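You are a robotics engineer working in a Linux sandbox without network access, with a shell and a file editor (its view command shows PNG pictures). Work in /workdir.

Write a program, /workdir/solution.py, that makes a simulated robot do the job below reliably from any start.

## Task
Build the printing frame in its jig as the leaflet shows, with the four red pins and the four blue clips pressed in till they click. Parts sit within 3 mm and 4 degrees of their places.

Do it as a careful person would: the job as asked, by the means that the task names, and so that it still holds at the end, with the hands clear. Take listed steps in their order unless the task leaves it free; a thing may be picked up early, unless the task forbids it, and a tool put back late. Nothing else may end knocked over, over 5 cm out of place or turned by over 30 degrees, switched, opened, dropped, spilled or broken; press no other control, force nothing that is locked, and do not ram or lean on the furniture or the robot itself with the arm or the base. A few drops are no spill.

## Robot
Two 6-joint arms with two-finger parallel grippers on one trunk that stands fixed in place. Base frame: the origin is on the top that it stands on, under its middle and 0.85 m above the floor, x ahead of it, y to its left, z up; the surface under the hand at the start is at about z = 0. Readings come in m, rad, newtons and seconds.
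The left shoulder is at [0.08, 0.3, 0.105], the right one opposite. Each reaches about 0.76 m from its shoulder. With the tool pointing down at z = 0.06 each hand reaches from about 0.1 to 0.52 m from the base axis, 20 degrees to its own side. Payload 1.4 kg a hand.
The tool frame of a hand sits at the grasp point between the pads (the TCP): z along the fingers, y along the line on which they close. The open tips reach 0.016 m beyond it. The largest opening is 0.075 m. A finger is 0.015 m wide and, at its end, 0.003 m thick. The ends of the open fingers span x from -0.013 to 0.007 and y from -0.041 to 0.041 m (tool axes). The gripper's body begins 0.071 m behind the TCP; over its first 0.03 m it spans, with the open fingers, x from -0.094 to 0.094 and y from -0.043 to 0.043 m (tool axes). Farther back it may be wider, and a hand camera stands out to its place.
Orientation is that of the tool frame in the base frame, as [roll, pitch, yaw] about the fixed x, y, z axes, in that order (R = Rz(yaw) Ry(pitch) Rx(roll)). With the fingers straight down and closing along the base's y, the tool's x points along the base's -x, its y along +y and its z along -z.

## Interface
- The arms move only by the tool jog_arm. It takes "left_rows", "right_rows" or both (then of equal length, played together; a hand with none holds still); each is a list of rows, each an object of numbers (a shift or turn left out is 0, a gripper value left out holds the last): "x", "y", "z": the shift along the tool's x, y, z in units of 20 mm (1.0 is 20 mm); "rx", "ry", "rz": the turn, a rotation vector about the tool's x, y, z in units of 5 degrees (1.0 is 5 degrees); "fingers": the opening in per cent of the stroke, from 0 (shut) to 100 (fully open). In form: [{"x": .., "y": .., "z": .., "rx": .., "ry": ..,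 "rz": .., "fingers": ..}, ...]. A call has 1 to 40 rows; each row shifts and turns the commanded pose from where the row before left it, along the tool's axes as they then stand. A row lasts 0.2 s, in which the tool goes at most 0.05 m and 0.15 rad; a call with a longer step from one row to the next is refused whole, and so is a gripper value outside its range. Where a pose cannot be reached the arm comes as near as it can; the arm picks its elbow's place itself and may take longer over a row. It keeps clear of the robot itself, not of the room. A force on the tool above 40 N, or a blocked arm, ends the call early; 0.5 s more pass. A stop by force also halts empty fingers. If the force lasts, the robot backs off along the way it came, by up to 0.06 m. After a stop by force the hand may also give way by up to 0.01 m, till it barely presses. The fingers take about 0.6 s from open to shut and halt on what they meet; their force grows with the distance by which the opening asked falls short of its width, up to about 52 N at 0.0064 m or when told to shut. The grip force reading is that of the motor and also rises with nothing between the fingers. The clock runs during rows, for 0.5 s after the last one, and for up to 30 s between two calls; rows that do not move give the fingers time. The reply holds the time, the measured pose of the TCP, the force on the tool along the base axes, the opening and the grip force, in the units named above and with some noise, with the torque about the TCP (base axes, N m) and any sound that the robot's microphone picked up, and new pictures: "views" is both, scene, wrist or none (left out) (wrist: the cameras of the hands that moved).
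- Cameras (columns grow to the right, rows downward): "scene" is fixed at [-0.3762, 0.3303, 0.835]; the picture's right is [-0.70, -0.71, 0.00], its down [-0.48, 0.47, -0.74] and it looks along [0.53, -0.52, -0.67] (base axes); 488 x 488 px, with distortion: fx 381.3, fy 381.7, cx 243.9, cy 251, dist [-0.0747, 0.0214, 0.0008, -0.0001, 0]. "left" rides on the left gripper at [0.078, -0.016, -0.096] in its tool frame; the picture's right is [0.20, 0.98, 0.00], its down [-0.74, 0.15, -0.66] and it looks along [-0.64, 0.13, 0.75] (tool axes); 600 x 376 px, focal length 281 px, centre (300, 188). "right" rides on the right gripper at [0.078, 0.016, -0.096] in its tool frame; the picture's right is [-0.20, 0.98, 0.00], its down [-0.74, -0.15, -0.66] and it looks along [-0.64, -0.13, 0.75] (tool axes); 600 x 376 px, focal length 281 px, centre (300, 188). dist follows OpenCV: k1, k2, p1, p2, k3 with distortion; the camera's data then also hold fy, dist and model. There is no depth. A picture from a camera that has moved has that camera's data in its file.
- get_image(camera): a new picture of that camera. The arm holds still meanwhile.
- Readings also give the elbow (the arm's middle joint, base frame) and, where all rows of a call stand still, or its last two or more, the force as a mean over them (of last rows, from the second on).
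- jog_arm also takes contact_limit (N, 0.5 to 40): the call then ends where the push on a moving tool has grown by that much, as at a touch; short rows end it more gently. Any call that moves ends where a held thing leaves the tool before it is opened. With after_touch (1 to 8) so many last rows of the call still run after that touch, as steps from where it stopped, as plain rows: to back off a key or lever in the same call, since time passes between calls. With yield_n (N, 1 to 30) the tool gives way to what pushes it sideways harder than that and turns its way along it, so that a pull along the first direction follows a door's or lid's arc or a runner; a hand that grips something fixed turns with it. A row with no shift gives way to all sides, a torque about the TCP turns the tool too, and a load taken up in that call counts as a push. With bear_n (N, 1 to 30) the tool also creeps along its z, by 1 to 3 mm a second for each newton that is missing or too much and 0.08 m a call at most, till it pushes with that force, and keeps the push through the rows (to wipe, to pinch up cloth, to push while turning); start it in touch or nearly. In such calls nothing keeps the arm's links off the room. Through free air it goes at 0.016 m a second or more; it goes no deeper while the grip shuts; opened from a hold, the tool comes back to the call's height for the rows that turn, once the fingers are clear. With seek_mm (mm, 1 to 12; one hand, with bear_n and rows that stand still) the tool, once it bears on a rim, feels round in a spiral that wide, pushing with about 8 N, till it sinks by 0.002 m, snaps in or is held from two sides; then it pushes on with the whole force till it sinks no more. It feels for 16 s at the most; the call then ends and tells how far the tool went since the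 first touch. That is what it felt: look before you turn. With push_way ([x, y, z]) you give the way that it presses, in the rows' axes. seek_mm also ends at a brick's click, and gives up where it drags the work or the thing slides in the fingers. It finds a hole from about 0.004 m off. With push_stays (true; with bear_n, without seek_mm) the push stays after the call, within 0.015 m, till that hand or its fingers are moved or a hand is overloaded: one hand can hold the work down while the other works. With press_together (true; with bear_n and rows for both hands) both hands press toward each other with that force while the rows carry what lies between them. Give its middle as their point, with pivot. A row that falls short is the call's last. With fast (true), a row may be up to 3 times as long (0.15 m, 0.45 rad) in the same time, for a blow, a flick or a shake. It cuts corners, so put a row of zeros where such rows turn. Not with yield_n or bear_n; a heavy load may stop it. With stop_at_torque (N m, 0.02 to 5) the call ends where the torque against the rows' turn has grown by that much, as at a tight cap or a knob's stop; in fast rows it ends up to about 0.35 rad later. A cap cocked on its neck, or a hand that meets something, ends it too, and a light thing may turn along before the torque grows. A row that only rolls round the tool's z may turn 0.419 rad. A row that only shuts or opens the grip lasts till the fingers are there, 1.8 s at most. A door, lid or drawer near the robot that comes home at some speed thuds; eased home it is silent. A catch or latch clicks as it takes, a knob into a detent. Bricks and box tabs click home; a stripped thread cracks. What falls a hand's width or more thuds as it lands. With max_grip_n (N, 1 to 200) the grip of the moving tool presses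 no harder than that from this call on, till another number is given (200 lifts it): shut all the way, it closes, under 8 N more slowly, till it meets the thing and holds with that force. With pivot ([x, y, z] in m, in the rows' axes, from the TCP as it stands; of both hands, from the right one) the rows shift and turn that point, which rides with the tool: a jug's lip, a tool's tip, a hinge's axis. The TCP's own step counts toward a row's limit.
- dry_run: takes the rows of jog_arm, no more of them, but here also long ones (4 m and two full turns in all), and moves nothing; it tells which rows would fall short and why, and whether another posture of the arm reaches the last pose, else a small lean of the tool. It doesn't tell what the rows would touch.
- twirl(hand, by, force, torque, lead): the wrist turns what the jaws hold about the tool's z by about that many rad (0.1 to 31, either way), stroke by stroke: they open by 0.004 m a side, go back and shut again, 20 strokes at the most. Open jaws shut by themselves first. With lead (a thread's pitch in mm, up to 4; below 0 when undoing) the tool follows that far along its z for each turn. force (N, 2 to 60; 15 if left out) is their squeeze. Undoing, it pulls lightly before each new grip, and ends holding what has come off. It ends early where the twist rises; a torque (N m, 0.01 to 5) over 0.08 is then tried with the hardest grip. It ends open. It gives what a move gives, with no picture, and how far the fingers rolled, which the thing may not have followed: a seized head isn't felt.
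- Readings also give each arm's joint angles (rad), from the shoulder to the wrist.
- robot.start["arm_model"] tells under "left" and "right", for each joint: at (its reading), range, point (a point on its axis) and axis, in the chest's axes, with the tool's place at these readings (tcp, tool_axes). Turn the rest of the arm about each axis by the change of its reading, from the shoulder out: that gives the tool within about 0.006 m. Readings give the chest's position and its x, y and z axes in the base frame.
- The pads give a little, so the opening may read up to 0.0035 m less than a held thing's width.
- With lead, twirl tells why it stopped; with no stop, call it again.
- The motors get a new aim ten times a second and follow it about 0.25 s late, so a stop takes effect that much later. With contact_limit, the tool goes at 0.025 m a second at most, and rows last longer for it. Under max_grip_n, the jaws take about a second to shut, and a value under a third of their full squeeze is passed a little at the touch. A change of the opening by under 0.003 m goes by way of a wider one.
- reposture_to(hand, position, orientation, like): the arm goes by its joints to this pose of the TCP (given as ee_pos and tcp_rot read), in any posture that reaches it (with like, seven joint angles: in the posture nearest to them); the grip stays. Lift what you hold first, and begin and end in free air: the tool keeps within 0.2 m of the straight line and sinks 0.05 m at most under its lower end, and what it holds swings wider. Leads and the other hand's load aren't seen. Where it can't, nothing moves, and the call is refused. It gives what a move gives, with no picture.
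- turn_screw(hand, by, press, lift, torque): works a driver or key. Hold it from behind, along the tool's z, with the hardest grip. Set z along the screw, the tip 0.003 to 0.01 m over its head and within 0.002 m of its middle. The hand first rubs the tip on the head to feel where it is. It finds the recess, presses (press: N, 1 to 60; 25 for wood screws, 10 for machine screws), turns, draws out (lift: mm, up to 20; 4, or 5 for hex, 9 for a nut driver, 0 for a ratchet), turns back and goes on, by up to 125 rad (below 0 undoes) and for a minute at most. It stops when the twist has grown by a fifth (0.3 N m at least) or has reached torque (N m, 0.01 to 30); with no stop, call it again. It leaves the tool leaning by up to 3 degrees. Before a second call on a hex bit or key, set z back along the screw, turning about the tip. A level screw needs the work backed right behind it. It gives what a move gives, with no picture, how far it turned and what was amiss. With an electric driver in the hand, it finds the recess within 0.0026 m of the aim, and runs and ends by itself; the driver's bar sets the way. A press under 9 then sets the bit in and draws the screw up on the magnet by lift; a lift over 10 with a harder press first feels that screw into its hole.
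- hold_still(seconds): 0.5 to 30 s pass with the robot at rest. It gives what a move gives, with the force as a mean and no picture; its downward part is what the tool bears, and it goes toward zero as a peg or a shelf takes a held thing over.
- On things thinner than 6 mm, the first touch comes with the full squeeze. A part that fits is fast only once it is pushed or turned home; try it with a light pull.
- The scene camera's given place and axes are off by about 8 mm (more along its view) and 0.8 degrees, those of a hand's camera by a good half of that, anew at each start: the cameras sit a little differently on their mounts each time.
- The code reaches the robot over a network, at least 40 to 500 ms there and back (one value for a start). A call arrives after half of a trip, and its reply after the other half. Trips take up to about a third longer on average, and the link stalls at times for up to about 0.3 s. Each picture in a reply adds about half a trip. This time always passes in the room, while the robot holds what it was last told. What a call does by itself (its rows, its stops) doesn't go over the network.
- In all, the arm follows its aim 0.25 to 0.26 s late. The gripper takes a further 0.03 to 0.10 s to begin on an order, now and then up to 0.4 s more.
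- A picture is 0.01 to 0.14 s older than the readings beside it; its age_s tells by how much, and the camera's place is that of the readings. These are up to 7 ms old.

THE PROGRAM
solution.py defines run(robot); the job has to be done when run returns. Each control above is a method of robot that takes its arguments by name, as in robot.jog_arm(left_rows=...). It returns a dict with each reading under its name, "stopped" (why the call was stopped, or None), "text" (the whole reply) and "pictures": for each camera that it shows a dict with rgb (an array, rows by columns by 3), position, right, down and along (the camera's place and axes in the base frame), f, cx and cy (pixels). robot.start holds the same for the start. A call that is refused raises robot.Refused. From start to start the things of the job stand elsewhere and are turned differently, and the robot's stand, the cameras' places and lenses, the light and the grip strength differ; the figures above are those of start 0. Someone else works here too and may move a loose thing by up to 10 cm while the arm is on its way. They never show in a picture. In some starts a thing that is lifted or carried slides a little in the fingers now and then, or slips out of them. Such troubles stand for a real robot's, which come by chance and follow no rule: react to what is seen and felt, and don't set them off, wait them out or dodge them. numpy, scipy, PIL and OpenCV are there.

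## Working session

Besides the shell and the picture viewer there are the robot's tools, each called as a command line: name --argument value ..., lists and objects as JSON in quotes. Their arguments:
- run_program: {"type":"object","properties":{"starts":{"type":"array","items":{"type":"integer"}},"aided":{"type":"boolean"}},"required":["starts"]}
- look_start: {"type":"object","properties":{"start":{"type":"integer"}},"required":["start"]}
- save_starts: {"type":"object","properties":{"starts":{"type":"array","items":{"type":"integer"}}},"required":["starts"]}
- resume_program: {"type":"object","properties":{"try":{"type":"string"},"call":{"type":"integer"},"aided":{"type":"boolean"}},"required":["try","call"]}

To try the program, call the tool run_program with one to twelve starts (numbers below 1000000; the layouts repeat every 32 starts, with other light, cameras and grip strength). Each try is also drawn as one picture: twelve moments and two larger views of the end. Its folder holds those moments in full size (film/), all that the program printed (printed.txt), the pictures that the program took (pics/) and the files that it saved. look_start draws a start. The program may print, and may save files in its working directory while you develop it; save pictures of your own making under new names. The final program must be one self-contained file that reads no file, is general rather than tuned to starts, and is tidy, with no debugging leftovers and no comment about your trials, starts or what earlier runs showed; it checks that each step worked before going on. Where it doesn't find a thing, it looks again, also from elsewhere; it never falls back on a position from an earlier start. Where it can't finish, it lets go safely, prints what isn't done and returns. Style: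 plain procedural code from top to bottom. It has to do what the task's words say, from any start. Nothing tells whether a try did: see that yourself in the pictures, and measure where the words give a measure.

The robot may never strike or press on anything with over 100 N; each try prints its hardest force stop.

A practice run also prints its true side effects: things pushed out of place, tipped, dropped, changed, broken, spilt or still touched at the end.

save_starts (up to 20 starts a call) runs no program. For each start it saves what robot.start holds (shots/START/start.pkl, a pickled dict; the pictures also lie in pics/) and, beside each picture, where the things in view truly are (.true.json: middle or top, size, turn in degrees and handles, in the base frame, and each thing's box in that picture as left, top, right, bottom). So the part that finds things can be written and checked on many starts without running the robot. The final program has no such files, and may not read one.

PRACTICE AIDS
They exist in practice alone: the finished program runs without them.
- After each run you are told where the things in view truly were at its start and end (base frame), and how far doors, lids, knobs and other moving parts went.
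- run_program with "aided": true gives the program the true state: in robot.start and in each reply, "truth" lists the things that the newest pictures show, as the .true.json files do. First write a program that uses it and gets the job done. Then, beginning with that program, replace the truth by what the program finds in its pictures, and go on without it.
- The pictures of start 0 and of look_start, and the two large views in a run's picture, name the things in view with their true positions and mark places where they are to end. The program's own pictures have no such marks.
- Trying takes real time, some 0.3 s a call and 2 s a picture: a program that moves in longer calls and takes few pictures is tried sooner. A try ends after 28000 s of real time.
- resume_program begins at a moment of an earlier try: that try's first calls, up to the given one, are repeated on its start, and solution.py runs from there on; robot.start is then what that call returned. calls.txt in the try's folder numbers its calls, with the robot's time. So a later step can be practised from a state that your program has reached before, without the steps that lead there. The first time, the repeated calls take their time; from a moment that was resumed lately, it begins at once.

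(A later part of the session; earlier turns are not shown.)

View /workdir/v/a.png

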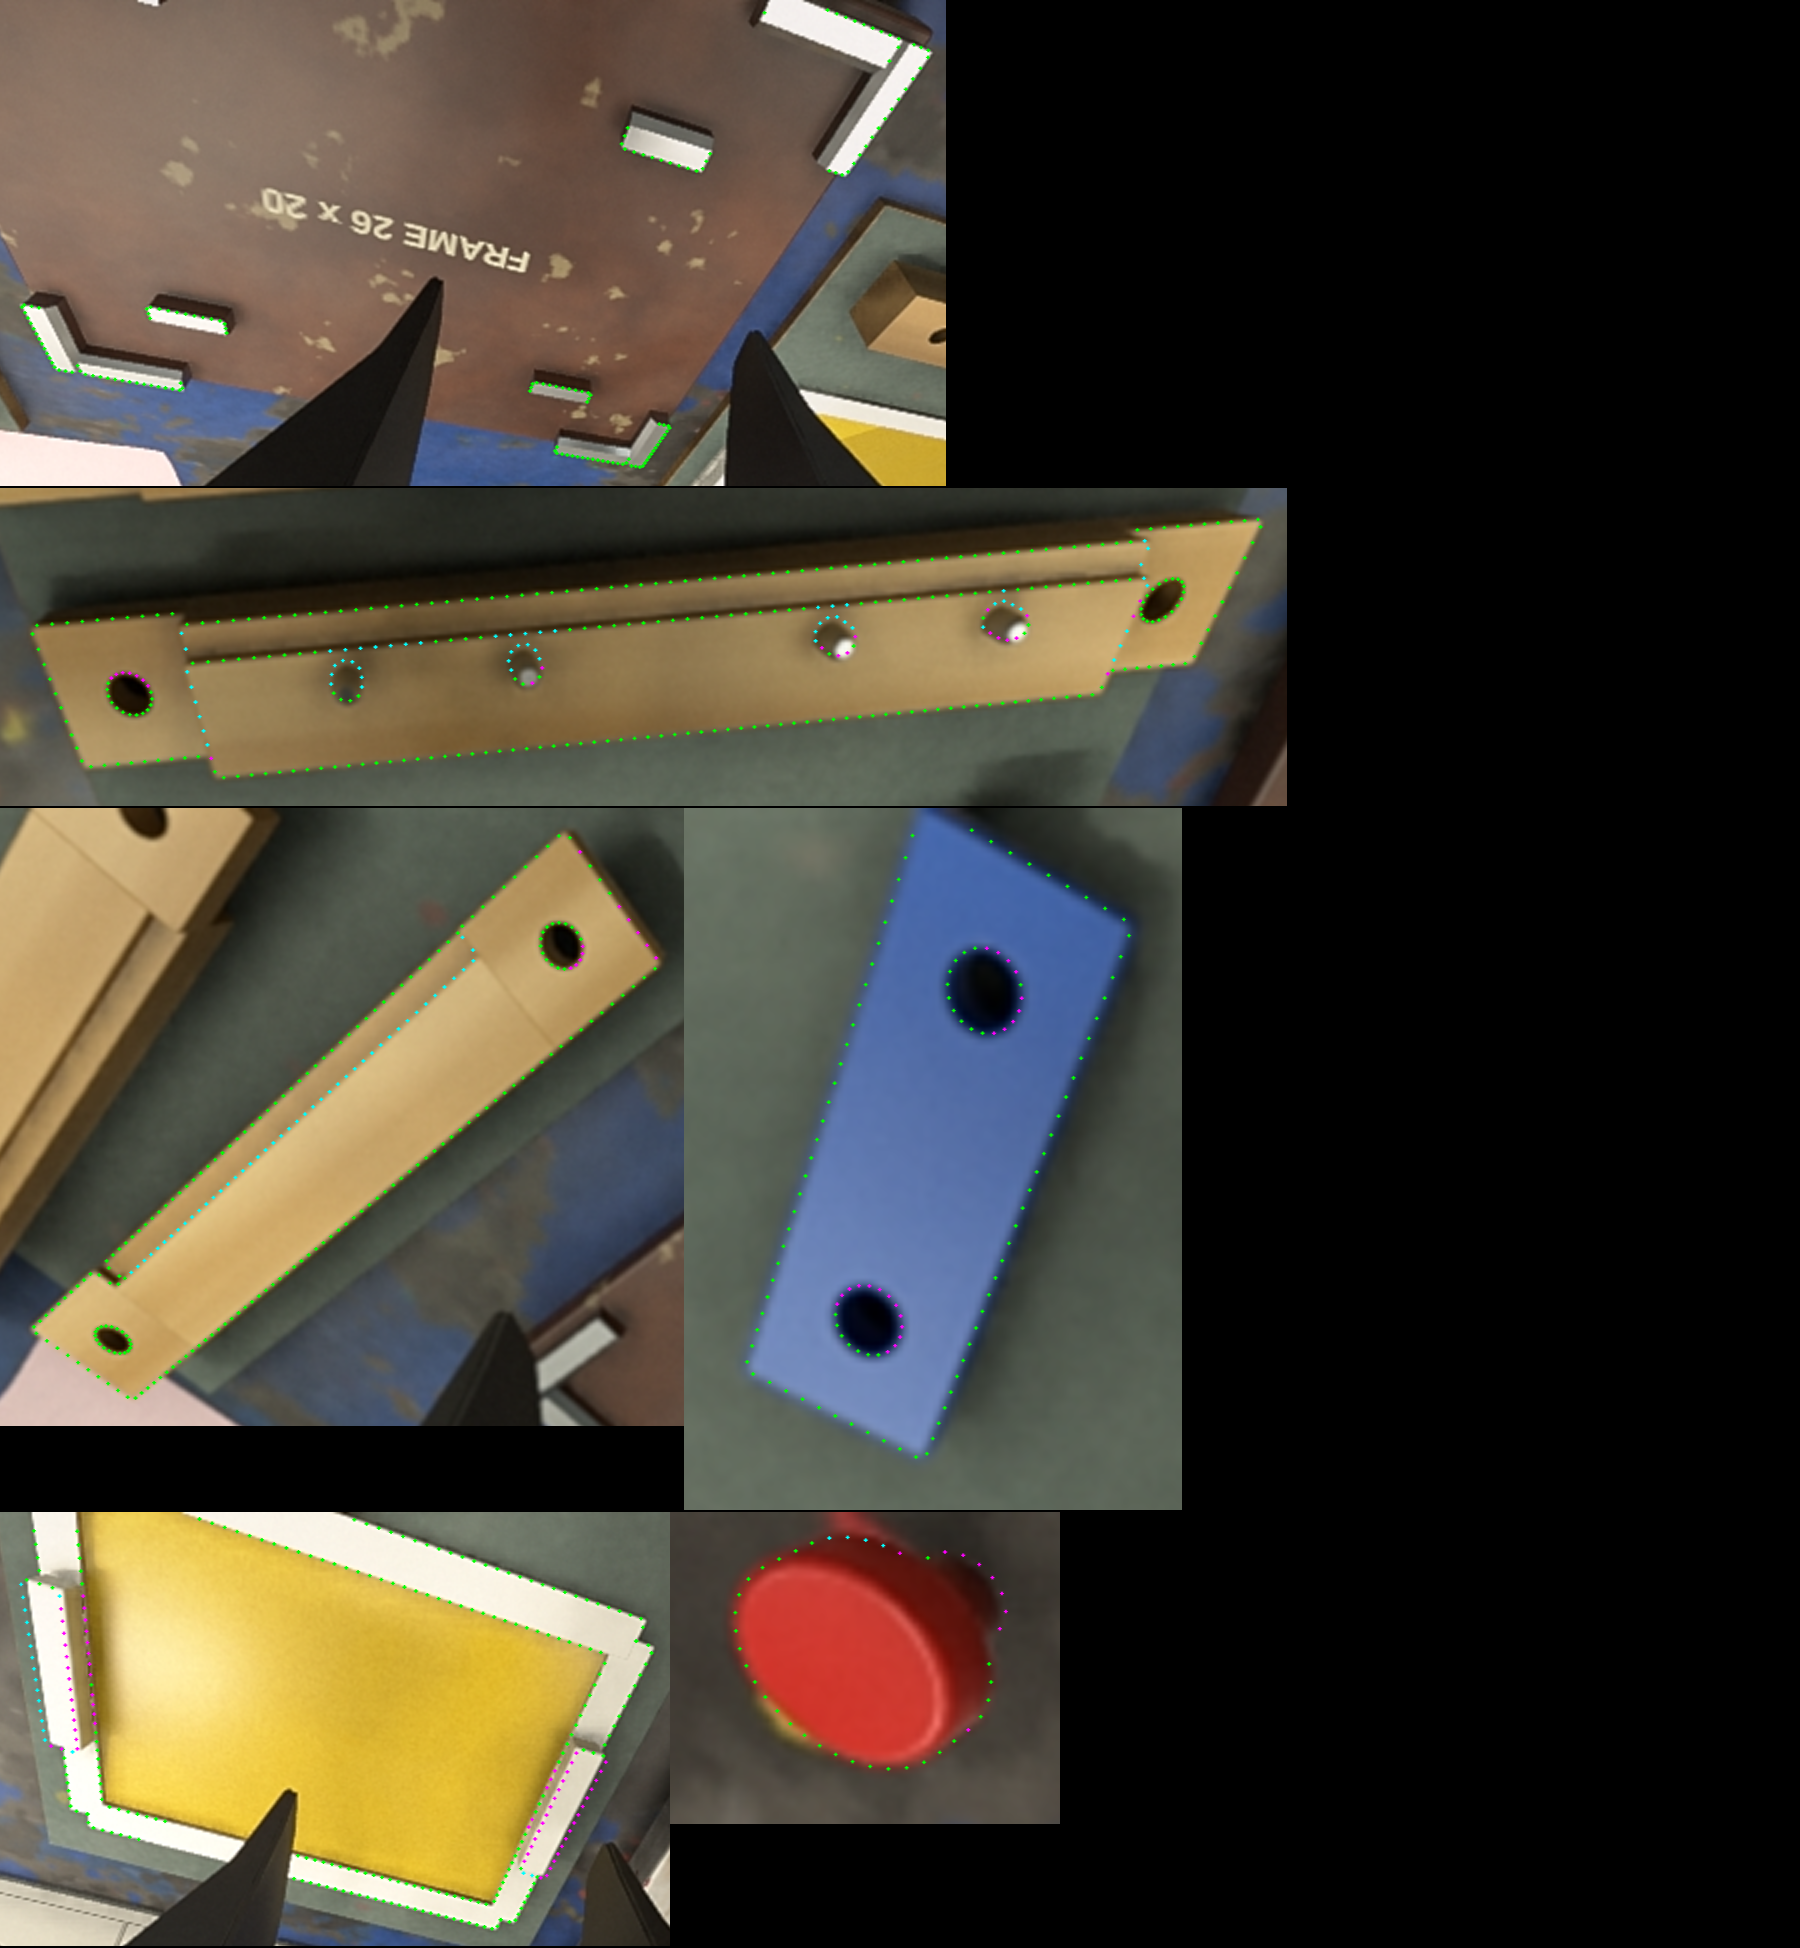

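```bash
cd /workdir; ls -la . src runs; cat src/00_head.py; cat src/10_shapes.py
```

```text
.:
total 100
drwxr-xr-x  9 agent agent 4096 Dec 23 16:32 .
drwxr-xr-x 22 root  root  4096 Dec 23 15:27 ..
drwxr-xr-x  2 agent agent 4096 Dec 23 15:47 __pycache__
-rw-r--r--  1 agent agent 2158 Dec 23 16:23 ba2.py
-rw-r--r--  1 agent agent 1334 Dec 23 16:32 dbg.py
-rw-r--r--  1 agent agent 3207 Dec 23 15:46 dev.py
-rw-r--r--  1 agent agent 1496 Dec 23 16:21 errm.py
-rw-r--r--  1 agent agent 3047 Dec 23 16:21 errm2.py
-rw-r--r--  1 agent agent 1131 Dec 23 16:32 g1.pkl
-rw-r--r--  1 agent agent 1466 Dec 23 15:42 kin.py
-rw-r--r--  1 agent agent  696 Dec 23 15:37 lay.py
-rw-r--r--  1 agent agent 1610 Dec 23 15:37 lay2.py
-rw-r--r--  1 agent agent  645 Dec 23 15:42 mont.py
-rw-r--r--  1 agent agent 1608 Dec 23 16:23 ortho.py
drwxr-xr-x  2 agent agent 4096 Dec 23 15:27 pics
drwxr-xr-x  8 agent agent 4096 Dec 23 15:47 runs
-rw-r--r--  1 agent agent 4332 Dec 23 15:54 sfm.py
drwxr-xr-x 34 agent agent 4096 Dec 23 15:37 shots
-rw-r--r--  1 agent agent  896 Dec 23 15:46 solution.py
drwxr-xr-x  2 agent agent 4096 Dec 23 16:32 src
drwxr-xr-x  3 agent agent 4096 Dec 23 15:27 start0
-rw-r--r--  1 agent agent 1653 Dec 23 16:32 t1.py
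drwxr-xr-x  2 agent agent 4096 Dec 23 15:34 v

runs:
total 32
drwxr-xr-x 8 agent agent 4096 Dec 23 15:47 .
drwxr-xr-x 9 agent agent 4096 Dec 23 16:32 ..
drwxr-xr-x 3 agent agent 4096 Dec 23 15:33 002_start1
drwxr-xr-x 4 agent agent 4096 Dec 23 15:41 004_start0
drwxr-xr-x 4 agent agent 4096 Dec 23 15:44 005_start0
drwxr-xr-x 4 agent agent 4096 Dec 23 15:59 006_start0
drwxr-xr-x 4 agent agent 4096 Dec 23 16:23 006_start1
drwxr-xr-x 4 agent agent 4096 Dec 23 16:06 006_start2

src:
total 28
drwxr-xr-x 2 agent agent 4096 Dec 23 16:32 .
drwxr-xr-x 9 agent agent 4096 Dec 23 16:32 ..
-rw-r--r-- 1 agent agent 1903 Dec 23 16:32 00_head.py
-rw-r--r-- 1 agent agent 5256 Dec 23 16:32 10_shapes.py
-rw-r--r-- 1 agent agent 7258 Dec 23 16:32 30_edges.py
"""Builds the printing frame in its jig: long bars, short bars, pins, mesh panel, clips.

The arms' readings are some degrees off, so each arm first calibrates itself and its camera
on the jig. Parts are found by colour, measured by fitting their edges in the hand cameras,
and measured again in the fingers before they are set down.

Poses are 4 x 4 matrices in the base frame, lengths are in metres unless MM is beside them.
A part's own frame has x along it, y toward its rebate and z up from its underside.
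"""
import itertools
from types import SimpleNamespace

import cv2
import numpy as np
from scipy.spatial import ConvexHull
from scipy.spatial.transform import Rotation

MM = 0.001
DEG = np.pi / 180


class Stuck(Exception):
    """A step failed for good."""


# ---------------------------------------------------------------- poses

def pose(shift=(0, 0, 0), turn=(0, 0, 0)):
    result = np.eye(4)
    result[:3, :3] = cv2.Rodrigues(np.array(turn, float))[0]
    result[:3, 3] = shift
    return result


def flat_pose(x, y, z, yaw=0.0):
    return pose((x, y, z), (0, 0, yaw))


def inverse(frame):
    result = np.eye(4)
    result[:3, :3] = frame[:3, :3].T
    result[:3, 3] = -frame[:3, 3] @ frame[:3, :3]
    return result


def between(start, end):
    """Shift and turn from one pose to another, in the axes of the first."""
    step = inverse(start) @ end
    return np.r_[step[:3, 3], Rotation.from_matrix(step[:3, :3]).as_rotvec()]


def nudged(frame, step):
    return frame @ pose(step[:3], step[3:6])


def raised(frame, height):
    return pose((0, 0, height)) @ frame


def placed(frame, points):
    return np.asarray(points, float) @ frame[:3, :3].T + frame[:3, 3]


def yaw_of(frame):
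    return np.arctan2(frame[1, 0], frame[0, 0])


def tilt_of(frame):
    return np.arccos(np.clip(frame[2, 2], -1, 1))


def length(vector):
    return np.linalg.norm(vector, axis=-1)


# ---------------------------------------------------------------- shapes

def box(x0, x1, y0, y1, z0, z1):
    return np.sort(np.array([(x0, y0, z0), (x1, y1, z1)], float), axis=0) * MM


def box_corners(block):
    return np.array(list(itertools.product(*block.T)))


def lathe(x, y, profile, sides=36):
    """Points of an upright round body, from (height, radius) pairs."""
    angles = np.arange(sides) * 2 * np.pi / sides
    return np.array([(x + r * np.cos(a), y + r * np.sin(a), z)
                     for z, r in profile for a in angles]) * MM


def walls_of(points):
    """The planes that bound a convex body, as rows (normal, offset)."""
    return np.unique(ConvexHull(points).equations.round(6), axis=0)


def within(points, blocks):
    return np.any([((points > b[0]) & (points < b[1])).all(1) for b in blocks], axis=0)


def face_rims(blocks, pitch):
    """Samples on the rims of the open faces of joined boxes: point, way into the face, normal."""
    axes, samples, hair = np.eye(3), [], 0.1 * MM
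    for block, (up, across, along), top, side in itertools.product(
            blocks, itertools.permutations(range(3)), (0, 1), (0, 1)):
        count = max(1, round((block[1, along] - block[0, along]) / pitch))
        points = np.zeros((count, 3))
        points[:, up], points[:, across] = block[top, up], block[side, across]
        points[:, along] = np.linspace(block[0, along], block[1, along], 2 * count + 1)[1::2]
        normal, inward = axes[up] * (2 * top - 1), axes[across] * (1 - 2 * side)
        covered = within(points + hair * (normal + inward), blocks)
        goes_on = within(points - hair * (normal + inward), blocks)
        walled = within(points + hair * (normal - inward), blocks)
        samples += [(p, inward, normal) for p in points[~covered & (walled | ~goes_on)]]
    return samples


def hole_rim(x, y, z, radius, up):
    ways = lathe(0, 0, [(0, 1)], 20) / MM
    return [((np.array([x, y, z]) + radius * way) * MM, way, np.array([0, 0, up])) for way in ways]


def make_shape(key, blocks=(), rims=(), rounds=(), round_sign=1, solids=()):
    """key weighs red, green and blue so that the part's upper faces outshine what is round them."""
    solids = [box_corners(b) for b in blocks] + list(solids)
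    return SimpleNamespace(key=key, rims=np.array(rims).reshape(-1, 3, 3), rounds=rounds,
                           round_sign=round_sign, corners=np.vstack(solids),
                           solids=[walls_of(s) for s in solids])


PLATE, STOP_TOP, BAR_HEIGHT, LAP, REBATE_FLOOR = 16, 25, 24, 12, 20
PEGS = [(x, 4) for x in (-68, -32, 32, 68)]
PEG_PROFILE = [(24, 3), (29.5, 3), (32, 1.8)]
PIN_SHAFT = [(0, 2.5), (3, 4), (22, 4)]
PIN_HEAD = [(22, 8.2), (23, 9), (32, 9), (33, 8.2)]
SIGNS = list(itertools.product((1, -1), repeat=2))


def jig_shape():
    stops, rims = [], []
    for sx, sy in SIGNS:
        for (x0, x1, y0, y1), ramp_side in (((133.5, 141, 71.5, 111), (sx, 0, 0)),
                                            ((90, 131, 103.5, 111), (0, sy, 0)),
                                            ((65.5, 94, 58.5, 66.5), (0, -sy, 0))):
            stops.append(box(sx * x0, sx * x1, sy * y0, sy * y1, PLATE, STOP_TOP))
            rims += [r for r in face_rims(stops[-1:], 3 * MM)
                     if r[2][2] > 0 and r[1] @ ramp_side < 0.5]
    return make_shape((0, 1, 0), stops + [box(-145, 145, -115, 115, 0, PLATE)], rims)


def long_bar_shape():
    blocks = [box(-130, 130, -15, 15, 0, LAP), box(-99, 99, -15, 15, LAP, REBATE_FLOOR),
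              box(-99, 99, -15, 9, REBATE_FLOOR, BAR_HEIGHT)]
    rims = face_rims(blocks, 3 * MM)
    for x in (-115, 115):
        rims += hole_rim(x, 0, LAP, 4.5, 1) + hole_rim(x, 0, 0, 4.5, -1)
    return make_shape((1, 0, -1), blocks, rims, [lathe(x, y, PEG_PROFILE) for x, y in PEGS], -1,
                      [lathe(x, y, [(24, 2.8), (32, 1.6)], 6) for x, y in PEGS])


def short_bar_shape():
    blocks = [box(-69, 69, -15, 15, 0, REBATE_FLOOR), box(-69, 69, -15, 9, REBATE_FLOOR, BAR_HEIGHT),
              box(69, 100, -15, 15, LAP, BAR_HEIGHT), box(-69, -100, -15, 15, LAP, BAR_HEIGHT)]
    rims = face_rims(blocks, 3 * MM)
    for x in (-85, 85):
        rims += hole_rim(x, 0, BAR_HEIGHT, 4.5, 1) + hole_rim(x, 0, LAP, 4.5, -1)
    return make_shape((1, 0, -1), blocks, rims)


def mesh_shape():
    rim = [box(-98, 98, 61 * s, 75 * s, 0, 3) for s in (1, -1)]
    rim += [box(91 * s, 105 * s, -68, 68, 0, 3) for s in (1, -1)]
    rim += [box(92 * s, 104 * s, -30, 30, 3, 15) for s in (1, -1)]
    return make_shape((0, 0, 1), rim + [box(-91, 91, -61, 61, 0.5, 1)], face_rims(rim, 4 * MM))


def clip_shape():
    blocks = [box(-30, 30, -11, 11, 0, 10)]
    rims = face_rims(blocks, 2 * MM)
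    for x in (-18, 18):
        rims += hole_rim(x, 0, 10, 3.75, 1) + hole_rim(x, 0, 0, 3.75, -1)
    return make_shape((-1, 0, 1), blocks, rims)


def pin_shape():
    return make_shape((1, -1, 0), rounds=[lathe(0, 0, PIN_SHAFT), lathe(0, 0, PIN_HEAD)],
                      solids=[lathe(0, 0, [(0, 2.3), (22, 3.8)], 8), lathe(0, 0, [(22.2, 8), (32.8, 8)], 12)])


SHAPES = {"jig": jig_shape(), "long bar": long_bar_shape(), "short bar": short_bar_shape(),
          "mesh": mesh_shape(), "clip": clip_shape(), "pin": pin_shape()}
```

```bash
cd /workdir; cat src/30_edges.py; cat dbg.py; cat t1.py; cat dev.py; cat kin.py
```

```text
# ---------------------------------------------------------------- fitting shapes to pictures

def project(view, points):
    """Pixel (as an array index) and depth of points in the base frame."""
    local = (points - view.camera[:3, 3]) @ view.camera[:3, :3]
    depth = np.maximum(local[..., 2], 1e-3)
    return local[..., :2] / depth[..., None] * view.focal + view.centre, depth


def in_picture(view, pixels, border):
    size = np.array(view.rgb.shape[1::-1])
    return ((pixels > border) & (pixels < size - 1 - border)).all(-1)


def sample(image, pixels):
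    grid = pixels.astype(np.float32)
    return cv2.remap(image, grid[..., 0], grid[..., 1], cv2.INTER_LINEAR, borderMode=cv2.BORDER_REPLICATE)


def key_image(view, key):
    if key not in view.keyed:
        view.keyed[key] = cv2.GaussianBlur(view.rgb.astype(np.float32) @ np.float32(key), (0, 0), 0.7)
    return view.keyed[key]


def hidden(eye, points, frame, solids, grow):
    """Which points lie behind one of the convex solids, each grown by so much."""
    back = inverse(frame)
    eye, rays = placed(back, eye), placed(back, points) - placed(back, eye)
    result = np.zeros(len(points), bool)
    for walls in solids:
        slope = rays @ walls[:, :3].T + 1e-12
        reach = (grow - walls[:, 3] - walls[:, :3] @ eye) / slope
        enter = np.where(slope < 0, reach, 0).max(1)
        result |= enter < np.where(slope > 0, reach, 1).min(1)
    return result


def round_outline(view, frame, body):
    """Points on a round body's outline, with the outline's direction, in the body's frame."""
    pixels, _ = project(view, placed(frame, body))
    ring = cv2.convexHull(pixels.astype(np.float32), returnPoints=False)[:, 0]
    loop = np.r_[ring, ring[0]]
    way = np.r_[0, np.cumsum(length(np.diff(pixels[loop], axis=0)))]
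    marks = np.linspace(0, way[-1], int(np.clip(way[-1] / 3, 10, 60)), endpoint=False)
    points, ahead, behind = (np.column_stack([np.interp(marks + lead, way, c, period=way[-1]) for c in body[loop].T])
                             for lead in (0, 0.7, -0.7))
    return points, ahead - behind, body.mean(0) - points


def visible_edges(view, shape, frame, others):
    """Edge samples that the view should show: points in the part's frame, and picture normals."""
    eye = view.camera[:3, 3]
    points, inward, normals = shape.rims.transpose(1, 0, 2)
    sight = placed(inverse(frame), eye) - points
    lit = (normals @ frame[2, :3] > 0.6) & ((normals * sight).sum(1) > 0.15 * length(sight))
    groups = [(points[lit], np.cross(normals, inward)[lit], inward[lit])]
    for body in shape.rounds:
        points, along, inward = round_outline(view, frame, body)
        pixels, _ = project(view, placed(frame, points))
        alone = np.ones(len(points), bool)
        for other in shape.rounds:
            if other is not body:
                hull = cv2.convexHull(project(view, placed(frame, other))[0].astype(np.float32))
                alone &= [cv2.pointPolygonTest(hull, tuple(map(float, p)), True) < -1.5 for p in pixels]
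        groups.append((points[alone], along[alone], shape.round_sign * inward[alone]))
    points, along, inward = (np.vstack(g) for g in zip(*groups))
    world = placed(frame, points)
    pixels, depth = project(view, world)
    along, inward = (project(view, placed(frame, points + w / (length(w)[:, None] + 1e-12) * 1e-4))[0] - pixels
                     for w in (along, inward))
    normals = along[:, ::-1] * (1, -1) / (length(along)[:, None] + 1e-12)
    normals *= np.sign((normals * inward).sum(1))[:, None]
    seen = in_picture(view, pixels, 3) & (depth > 0.03)
    seen[seen] = ~hidden(eye, world[seen], frame, shape.solids, -0.1 * MM)
    seen[seen] = ~hidden(eye, world[seen], view.tool, view.hand, view.hand_doubt)
    for other in others:
        seen[seen] = ~hidden(eye, world[seen], other.pose, other.shape.solids, -0.1 * MM)
    return points[seen], normals[seen]


def find_edges(image, pixels, normals, reach):
    """How far along each normal the nearest strong rise lies, in pixels, and its trust (0 to 1)."""
    steps = np.arange(-np.ceil(reach) - 1.5, np.ceil(reach) + 1.6, 0.5)
    line = pixels[:, None] + normals[:, None] * steps[:, None]
    side = normals[:, None, ::-1] * (1, -1)
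    profile = sum(sample(image, line + s * side) for s in (-1.2, 0, 1.2)) / 3
    rise, steps = (profile[:, 4:] - profile[:, :-4]) / 2, steps[2:-2]
    peak = (rise[:, 1:-1] >= rise[:, :-2]) & (rise[:, 1:-1] > rise[:, 2:])
    score = np.where(peak, np.sqrt(np.maximum(rise[:, 1:-1], 0)), 0) * np.exp(-(steps[1:-1] / reach) ** 2)
    rows, best = np.arange(len(rise)), score.argmax(1) + 1
    before, top, after = (rise[rows, best + k] for k in (-1, 0, 1))
    fine = np.clip((after - before) / np.maximum(2 * top - before - after, 1e-3) / 2, -0.5, 0.5)
    trust = np.clip((top - 2.5) / 6, 0, 1) * (score.max(1) > 0)
    return steps[best] + 0.5 * fine, trust


def edge_terms(view, key, frame, points, normals, reach):
    """Misfit of each edge sample, its trust, and its slope for a step of the part and for glare."""
    world = placed(frame, points)
    pixels, depth = project(view, world)
    misfit, trust = find_edges(key_image(view, key), pixels, normals, reach)
    lean = -(normals * (pixels - view.centre)).sum(1)
    pull = np.c_[normals * view.focal, lean] / depth[:, None] @ view.camera[:3, :3].T @ frame[:3, :3]
    return misfit, trust, np.c_[pull, np.cross(points, pull), -np.ones(len(points))]


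def fit(shape, views, guess, doubt, reach=8, others=(), start=None):
    """Fits a shape's edges to the views. doubt is the spread round the guess in the shape's axes.

    The result has the pose, its information matrix, the number of edge samples that were found
    where they belong (hits) and their share of all that should show (quality).
    """
    frame, glare = guess if start is None else start, 0.0
    prior = np.diag(1 / np.r_[doubt, 0.3] ** 2)
    result = SimpleNamespace(pose=frame, information=prior[:6, :6] * 0, hits=0, shown=0, quality=0.0)
    for turn, width in enumerate(np.r_[np.geomspace(max(reach, 2), 2, 5), 2, 2]):
        if turn % 2 == 0:
            edges = [(view, visible_edges(view, shape, frame, others)) for view in views]
        terms = [edge_terms(view, shape.key, frame, *e, width) for view, e in edges if len(e[0])]
        if not terms:
            return result
        misfit, trust, slope = (np.concatenate(t) for t in zip(*terms))
        step = np.r_[np.zeros(6), glare]
        pull = prior @ np.r_[between(frame, guess), 0]
        for scale in width * np.array([0.8, 0.5, 0.3, 0.25]):
            weight = trust / (1 + ((misfit - slope @ step) / scale) ** 2) ** 2 / (0.5 * width) ** 2
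            information = slope.T @ (slope * weight[:, None])
            step = np.linalg.solve(information + prior, slope.T @ (weight * misfit) + pull)
        frame, glare = nudged(frame, step), step[6]
    hits = trust @ (np.abs(misfit - slope @ step) < 0.9)
    information = information[:6, :6] - np.outer(information[6, :6], information[6, :6]) / (information + prior)[6, 6]
    return SimpleNamespace(pose=frame, information=information, hits=hits, shown=len(trust),
                           quality=hits / len(trust), glare=glare)


import glob,pickle,sys,cv2,numpy as np
np.set_printoptions(precision=4,suppress=True,linewidth=170)
for _f in sorted(glob.glob('/workdir/src/[0-8]*.py')): exec(compile(open(_f).read(),_f,'exec'))
def draw(view,items,others=(),s=3,crop=True,pad=25):
    im=cv2.resize(view.rgb[...,::-1],None,fx=s,fy=s,interpolation=cv2.INTER_CUBIC); A=[]
    for shape,T in items:
        p,n=visible_edges(view,shape,T,others)
        if not len(p): continue
        px,_=project(view,placed(T,p)); m,t=find_edges(key_image(view,shape.key),px,n,2); A.append(px)
        for a,mm,tt in zip(px,m,t):
            c=(0,255,0) if tt>.5 and abs(mm)<.9 else (255,0,255) if tt>.5 else (255,255,0)
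            cv2.circle(im,tuple(((a+.5)*s*16-8).astype(int)),20,c,-1,cv2.LINE_AA,4)
    if crop and A:
        A=np.vstack(A); lo=np.maximum(A.min(0)-pad,0).astype(int)*s; hi=(A.max(0)+pad).astype(int)*s; im=im[lo[1]:hi[1],lo[0]:hi[0]]
    return im
def sheet(ims,out='/workdir/v/a.png',W=1800):
    rows=[[]];w=0
    for i in ims:
        i=i[:,:W]
        if w+i.shape[1]>W: rows.append([]);w=0
        rows[-1].append(i);w+=i.shape[1]
    R=[]
    for r in rows:
        H=max(i.shape[0] for i in r); a=np.hstack([cv2.copyMakeBorder(i,0,H-i.shape[0],0,0,0) for i in r]); R.append(cv2.copyMakeBorder(a,0,2,0,W-a.shape[1],0))
    cv2.imwrite(out,np.vstack(R))
from dbg import *
import sfm,time
L,V=sfm.load('runs/006_start1'); S=pickle.load(open('runs/006_start1/sfm2.pkl','rb'))
def hand(g):
    o=[]
    for s in(1,-1):
        P=np.array([(7.7,0,16),(7.7,3,16),(-3,0,16),(-3,3,16),(8,0,-62),(8,26,-62),(6,25,-49),(-55,0,-55),(-55,22,-55)])*MM
        o.append(walls_of((P+[0,g/2,0])*[1,s,1]))
    return o+[walls_of(box_corners(box(-90,12,-60,60,-100,-62)))]
views=[]
for i,v in enumerate(V):
    if S['cnt'][i]<60: continue
    cam=np.eye(4);cam[:3,:3]=S['R'][i];cam[:3,3]=S['P'][i]*1.002
    p,R=sfm.pose(v['r'],v['h']); pc,Rc=v['pose']; M=np.eye(4);M[:3,:3]=Rc.T@R;M[:3,3]=Rc.T@(p-pc)
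    views.append(SimpleNamespace(rgb=v['rgb'],camera=cam,tool=cam@M,focal=280.9,centre=np.array([299.5,187.5]),keyed={},hand=hand(v['r'][v['h']+'_finger_gap']),hand_doubt=.004,h=v['h']))
G={'jig':flat_pose(.3095,-.0565,0,89.1*DEG),'long bar':flat_pose(.2397,-.371,.008,86.5*DEG),'short bar':flat_pose(.398,-.275,.008,176.5*DEG),'clip':flat_pose(.334,-.457,.008,-8*DEG),'mesh':flat_pose(.429,.2365,.008,89*DEG),'pin':flat_pose(.228,.208,0)}
if __name__=='__main__':
  ims=[]
  for k,T in G.items():
    sh=SHAPES[k]; vs=[v for v in views if project(v,T[:3,3])[1]<.32 and in_picture(v,project(v,T[:3,3])[0],10)]
    t=time.time(); r=fit(sh,vs,T,[.005]*3+[.03]*3,8)
    print(k,len(vs),r.pose[:3,3]*1000,yaw_of(r.pose)/DEG,tilt_of(r.pose)/DEG,r.quality,r.glare,time.time()-t); G[k]=r.pose
    vs.sort(key=lambda v:-len(visible_edges(v,sh,r.pose,())[0])/project(v,T[:3,3])[1]); ims.append(draw(vs[0],[(sh,r.pose)],s=2 if k in('jig','mesh') else 3 if 'bar' in k else 6,pad=10))
  sheet(ims); pickle.dump(G,open('g1.pkl','wb'))
import numpy as np, pickle, os, time
from kin import *
np.set_printoptions(precision=4,suppress=True,linewidth=170)
def down(yaw=0,pitch=0,roll=0):
    return Rot.from_euler('ZYX',[yaw,pitch,roll],degrees=True).as_matrix()@np.diag([-1.,1,-1])
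class D:
    def __init__(s,robot):
        s.robot=robot; s.r=robot.start; s.LOG=[('start',{},s.r)]
        s.arm={h:Arm(robot.start,h) for h in('left','right')}
        s.cmd={h:pose(robot.start,h) for h in('left','right')}
    def call(s,name,**k):
        r=getattr(s.robot,name)(**k); s.LOG.append((name,k,r)); s.r=r; return r
    def rows(s,h,p,R,p0,R0,step=.03,rstep=.12):
        rv=rvec(R0.T@R)
        n=int(max(1,np.ceil(np.linalg.norm(p-p0)/step),np.ceil(np.linalg.norm(rv)/rstep)))
        rows=[];Rc=R0;q=joints(s.r,h)
        for i in range(n):
            d=Rc.T@(p-p0)/n/.02; a=np.degrees(rv)/n/5
            rows.append(dict(x=d[0],y=d[1],z=d[2],rx=a[0],ry=a[1],rz=a[2]))
            Rc=Rc@rot(rv/n)
            q,ok=s.arm[h].ik(p0+(p-p0)*(i+1)/n,Rc,q)
            if not ok or (q<s.arm[h].rng[:,0]+.02).any() or (q>s.arm[h].rng[:,1]-.02).any():
                print('UNREACHABLE',p,i,n,q); return None
        return rows
    def move(s,h,p,R,f=None,views='wrist',rebase=False,step=.03,rstep=.12,still=2,**k):
        p0,R0=pose(s.r,h) if rebase else s.cmd[h]; p=np.array(p,float)
        rows=s.rows(h,p,R,p0,R0,step,rstep)
        if rows is None: return
        if f is not None: rows[0]['fingers']=f
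        rows+=[{'x':0}]*still
        r=s.call('jog_arm',**{h+'_rows':rows},views=views,**k)
        s.cmd[h]=(p,R); s.LOG[-1][1]['cmd']=(h,p,R)
        pm,Rm=pose(r,h); qc,_=s.arm[h].ik(p,R,joints(r,h))
        print(len(s.LOG)-1,h,p,'err',np.round((pm-p)*1000,1),np.round(np.degrees(rvec(Rm@R.T)),2),r['stopped'],r[h+'_force'],'dq',np.round((joints(r,h)-qc)*1000),[k for k in r if 'reach' in k])
        return r
    def save(s): pickle.dump(s.LOG,open('log.pkl','wb'))
    def jmove(s,h,q,f=None,views='wrist',still=2,step=.03,rstep=.1,quiet=False,**k):
        a=s.arm[h]; p0,R0=s.cmd[h]; q0,_=a.ik(p0,R0,joints(s.r,h))
        for n in range(1,39):
            P=[(p0,R0)]+[a.fk(q0+(q-q0)*(i+1)/n) for i in range(n)]
            if all(np.linalg.norm(B[0]-A[0])<step and np.linalg.norm(rvec(A[1].T@B[1]))<rstep for A,B in zip(P,P[1:])): break
        rows=[]
        for A,B in zip(P,P[1:]):
            d=A[1].T@(B[0]-A[0])/.02; r=np.degrees(rvec(A[1].T@B[1]))/5
            rows.append(dict(x=d[0],y=d[1],z=d[2],rx=r[0],ry=r[1],rz=r[2]))
        if f is not None: rows[0]['fingers']=f
        rows+=[{'x':0}]*still
        r=s.call('jog_arm',**{h+'_rows':rows},views=views,**k)
        s.cmd[h]=P[-1]; s.LOG[-1][1]['cmd']=(h,)+P[-1]; s.LOG[-1][1]['q']=q
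        if not quiet: print(len(s.LOG)-1,h,P[-1][0],r['stopped'],r[h+'_force'],'dq',np.round((joints(r,h)-q)*1000),[k for k in r if 'reach' in k])
        return r
    def sol(s,h,p,R):
        a=s.arm[h]; p=np.array(p,float); y0=.3 if h=='left' else -.3
        az=np.arctan2(p[1]-y0,p[0]-.06)
        q0=np.array([az*a.ax[0][2],.3,1.5,1.3,1.57,0])
        q,ok=a.ik(p,R,q0)
        return q if ok and (q>a.rng[:,0]+.05).all() and (q<a.rng[:,1]-.05).all() and q[2]>.3 else None
import numpy as np
from scipy.spatial.transform import Rotation as Rot
def rot(v): return Rot.from_rotvec(v).as_matrix()
def rvec(R): return Rot.from_matrix(R).as_rotvec()
J=[0,1,3,4,5,6]
class Arm:
    def __init__(s,start,h):
        m=start['arm_model'][h]; c=np.array(start['chest position'])
        s.at=np.array(m['at'])[J]; s.rng=np.array(m['range'])[J]
        s.pt=np.array(m['point'])[J]+np.array([0,0,.105]); s.ax=np.array(m['axis'])[J]; s.ax/=np.linalg.norm(s.ax,axis=1)[:,None]
        s.p=np.array(m['tcp'])+np.array([0,0,.105]); s.R=Rot.from_matrix(np.array(m['tool_axes']).T).as_matrix()
    def fk(s,q,jac=False):
        R=np.eye(3);t=np.zeros(3);A=[];P=[]
        for i in range(6):
            A.append(R@s.ax[i]);P.append(R@s.pt[i]+t)
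            Ri=rot(s.ax[i]*(q[i]-s.at[i])); t=t+R@(s.pt[i]-Ri@s.pt[i]); R=R@Ri
        p=R@s.p+t
        if jac:
            A=np.array(A);P=np.array(P)
            return p,R@s.R,np.vstack([np.cross(A,p-P).T,A.T])
        return p,R@s.R
    def ik(s,p,R,q0):
        q=np.array(q0,float)
        for i in range(50):
            pp,RR,Jm=s.fk(q,True); e=np.r_[p-pp,rvec(R@RR.T)]
            if np.abs(e).max()<1e-6: break
            d=np.linalg.solve(Jm.T@Jm+1e-6*np.eye(6),Jm.T@e); q+=d*min(1,.4/np.abs(d).max())
        return q,np.abs(e).max()<1e-4
def pose(r,h): return np.array(r[h+'_ee_pos']), Rot.from_euler('xyz',r[h+'_tcp_rot']).as_matrix()
def joints(r,h): return np.array(r[h+'_joint angles'])[J]
```

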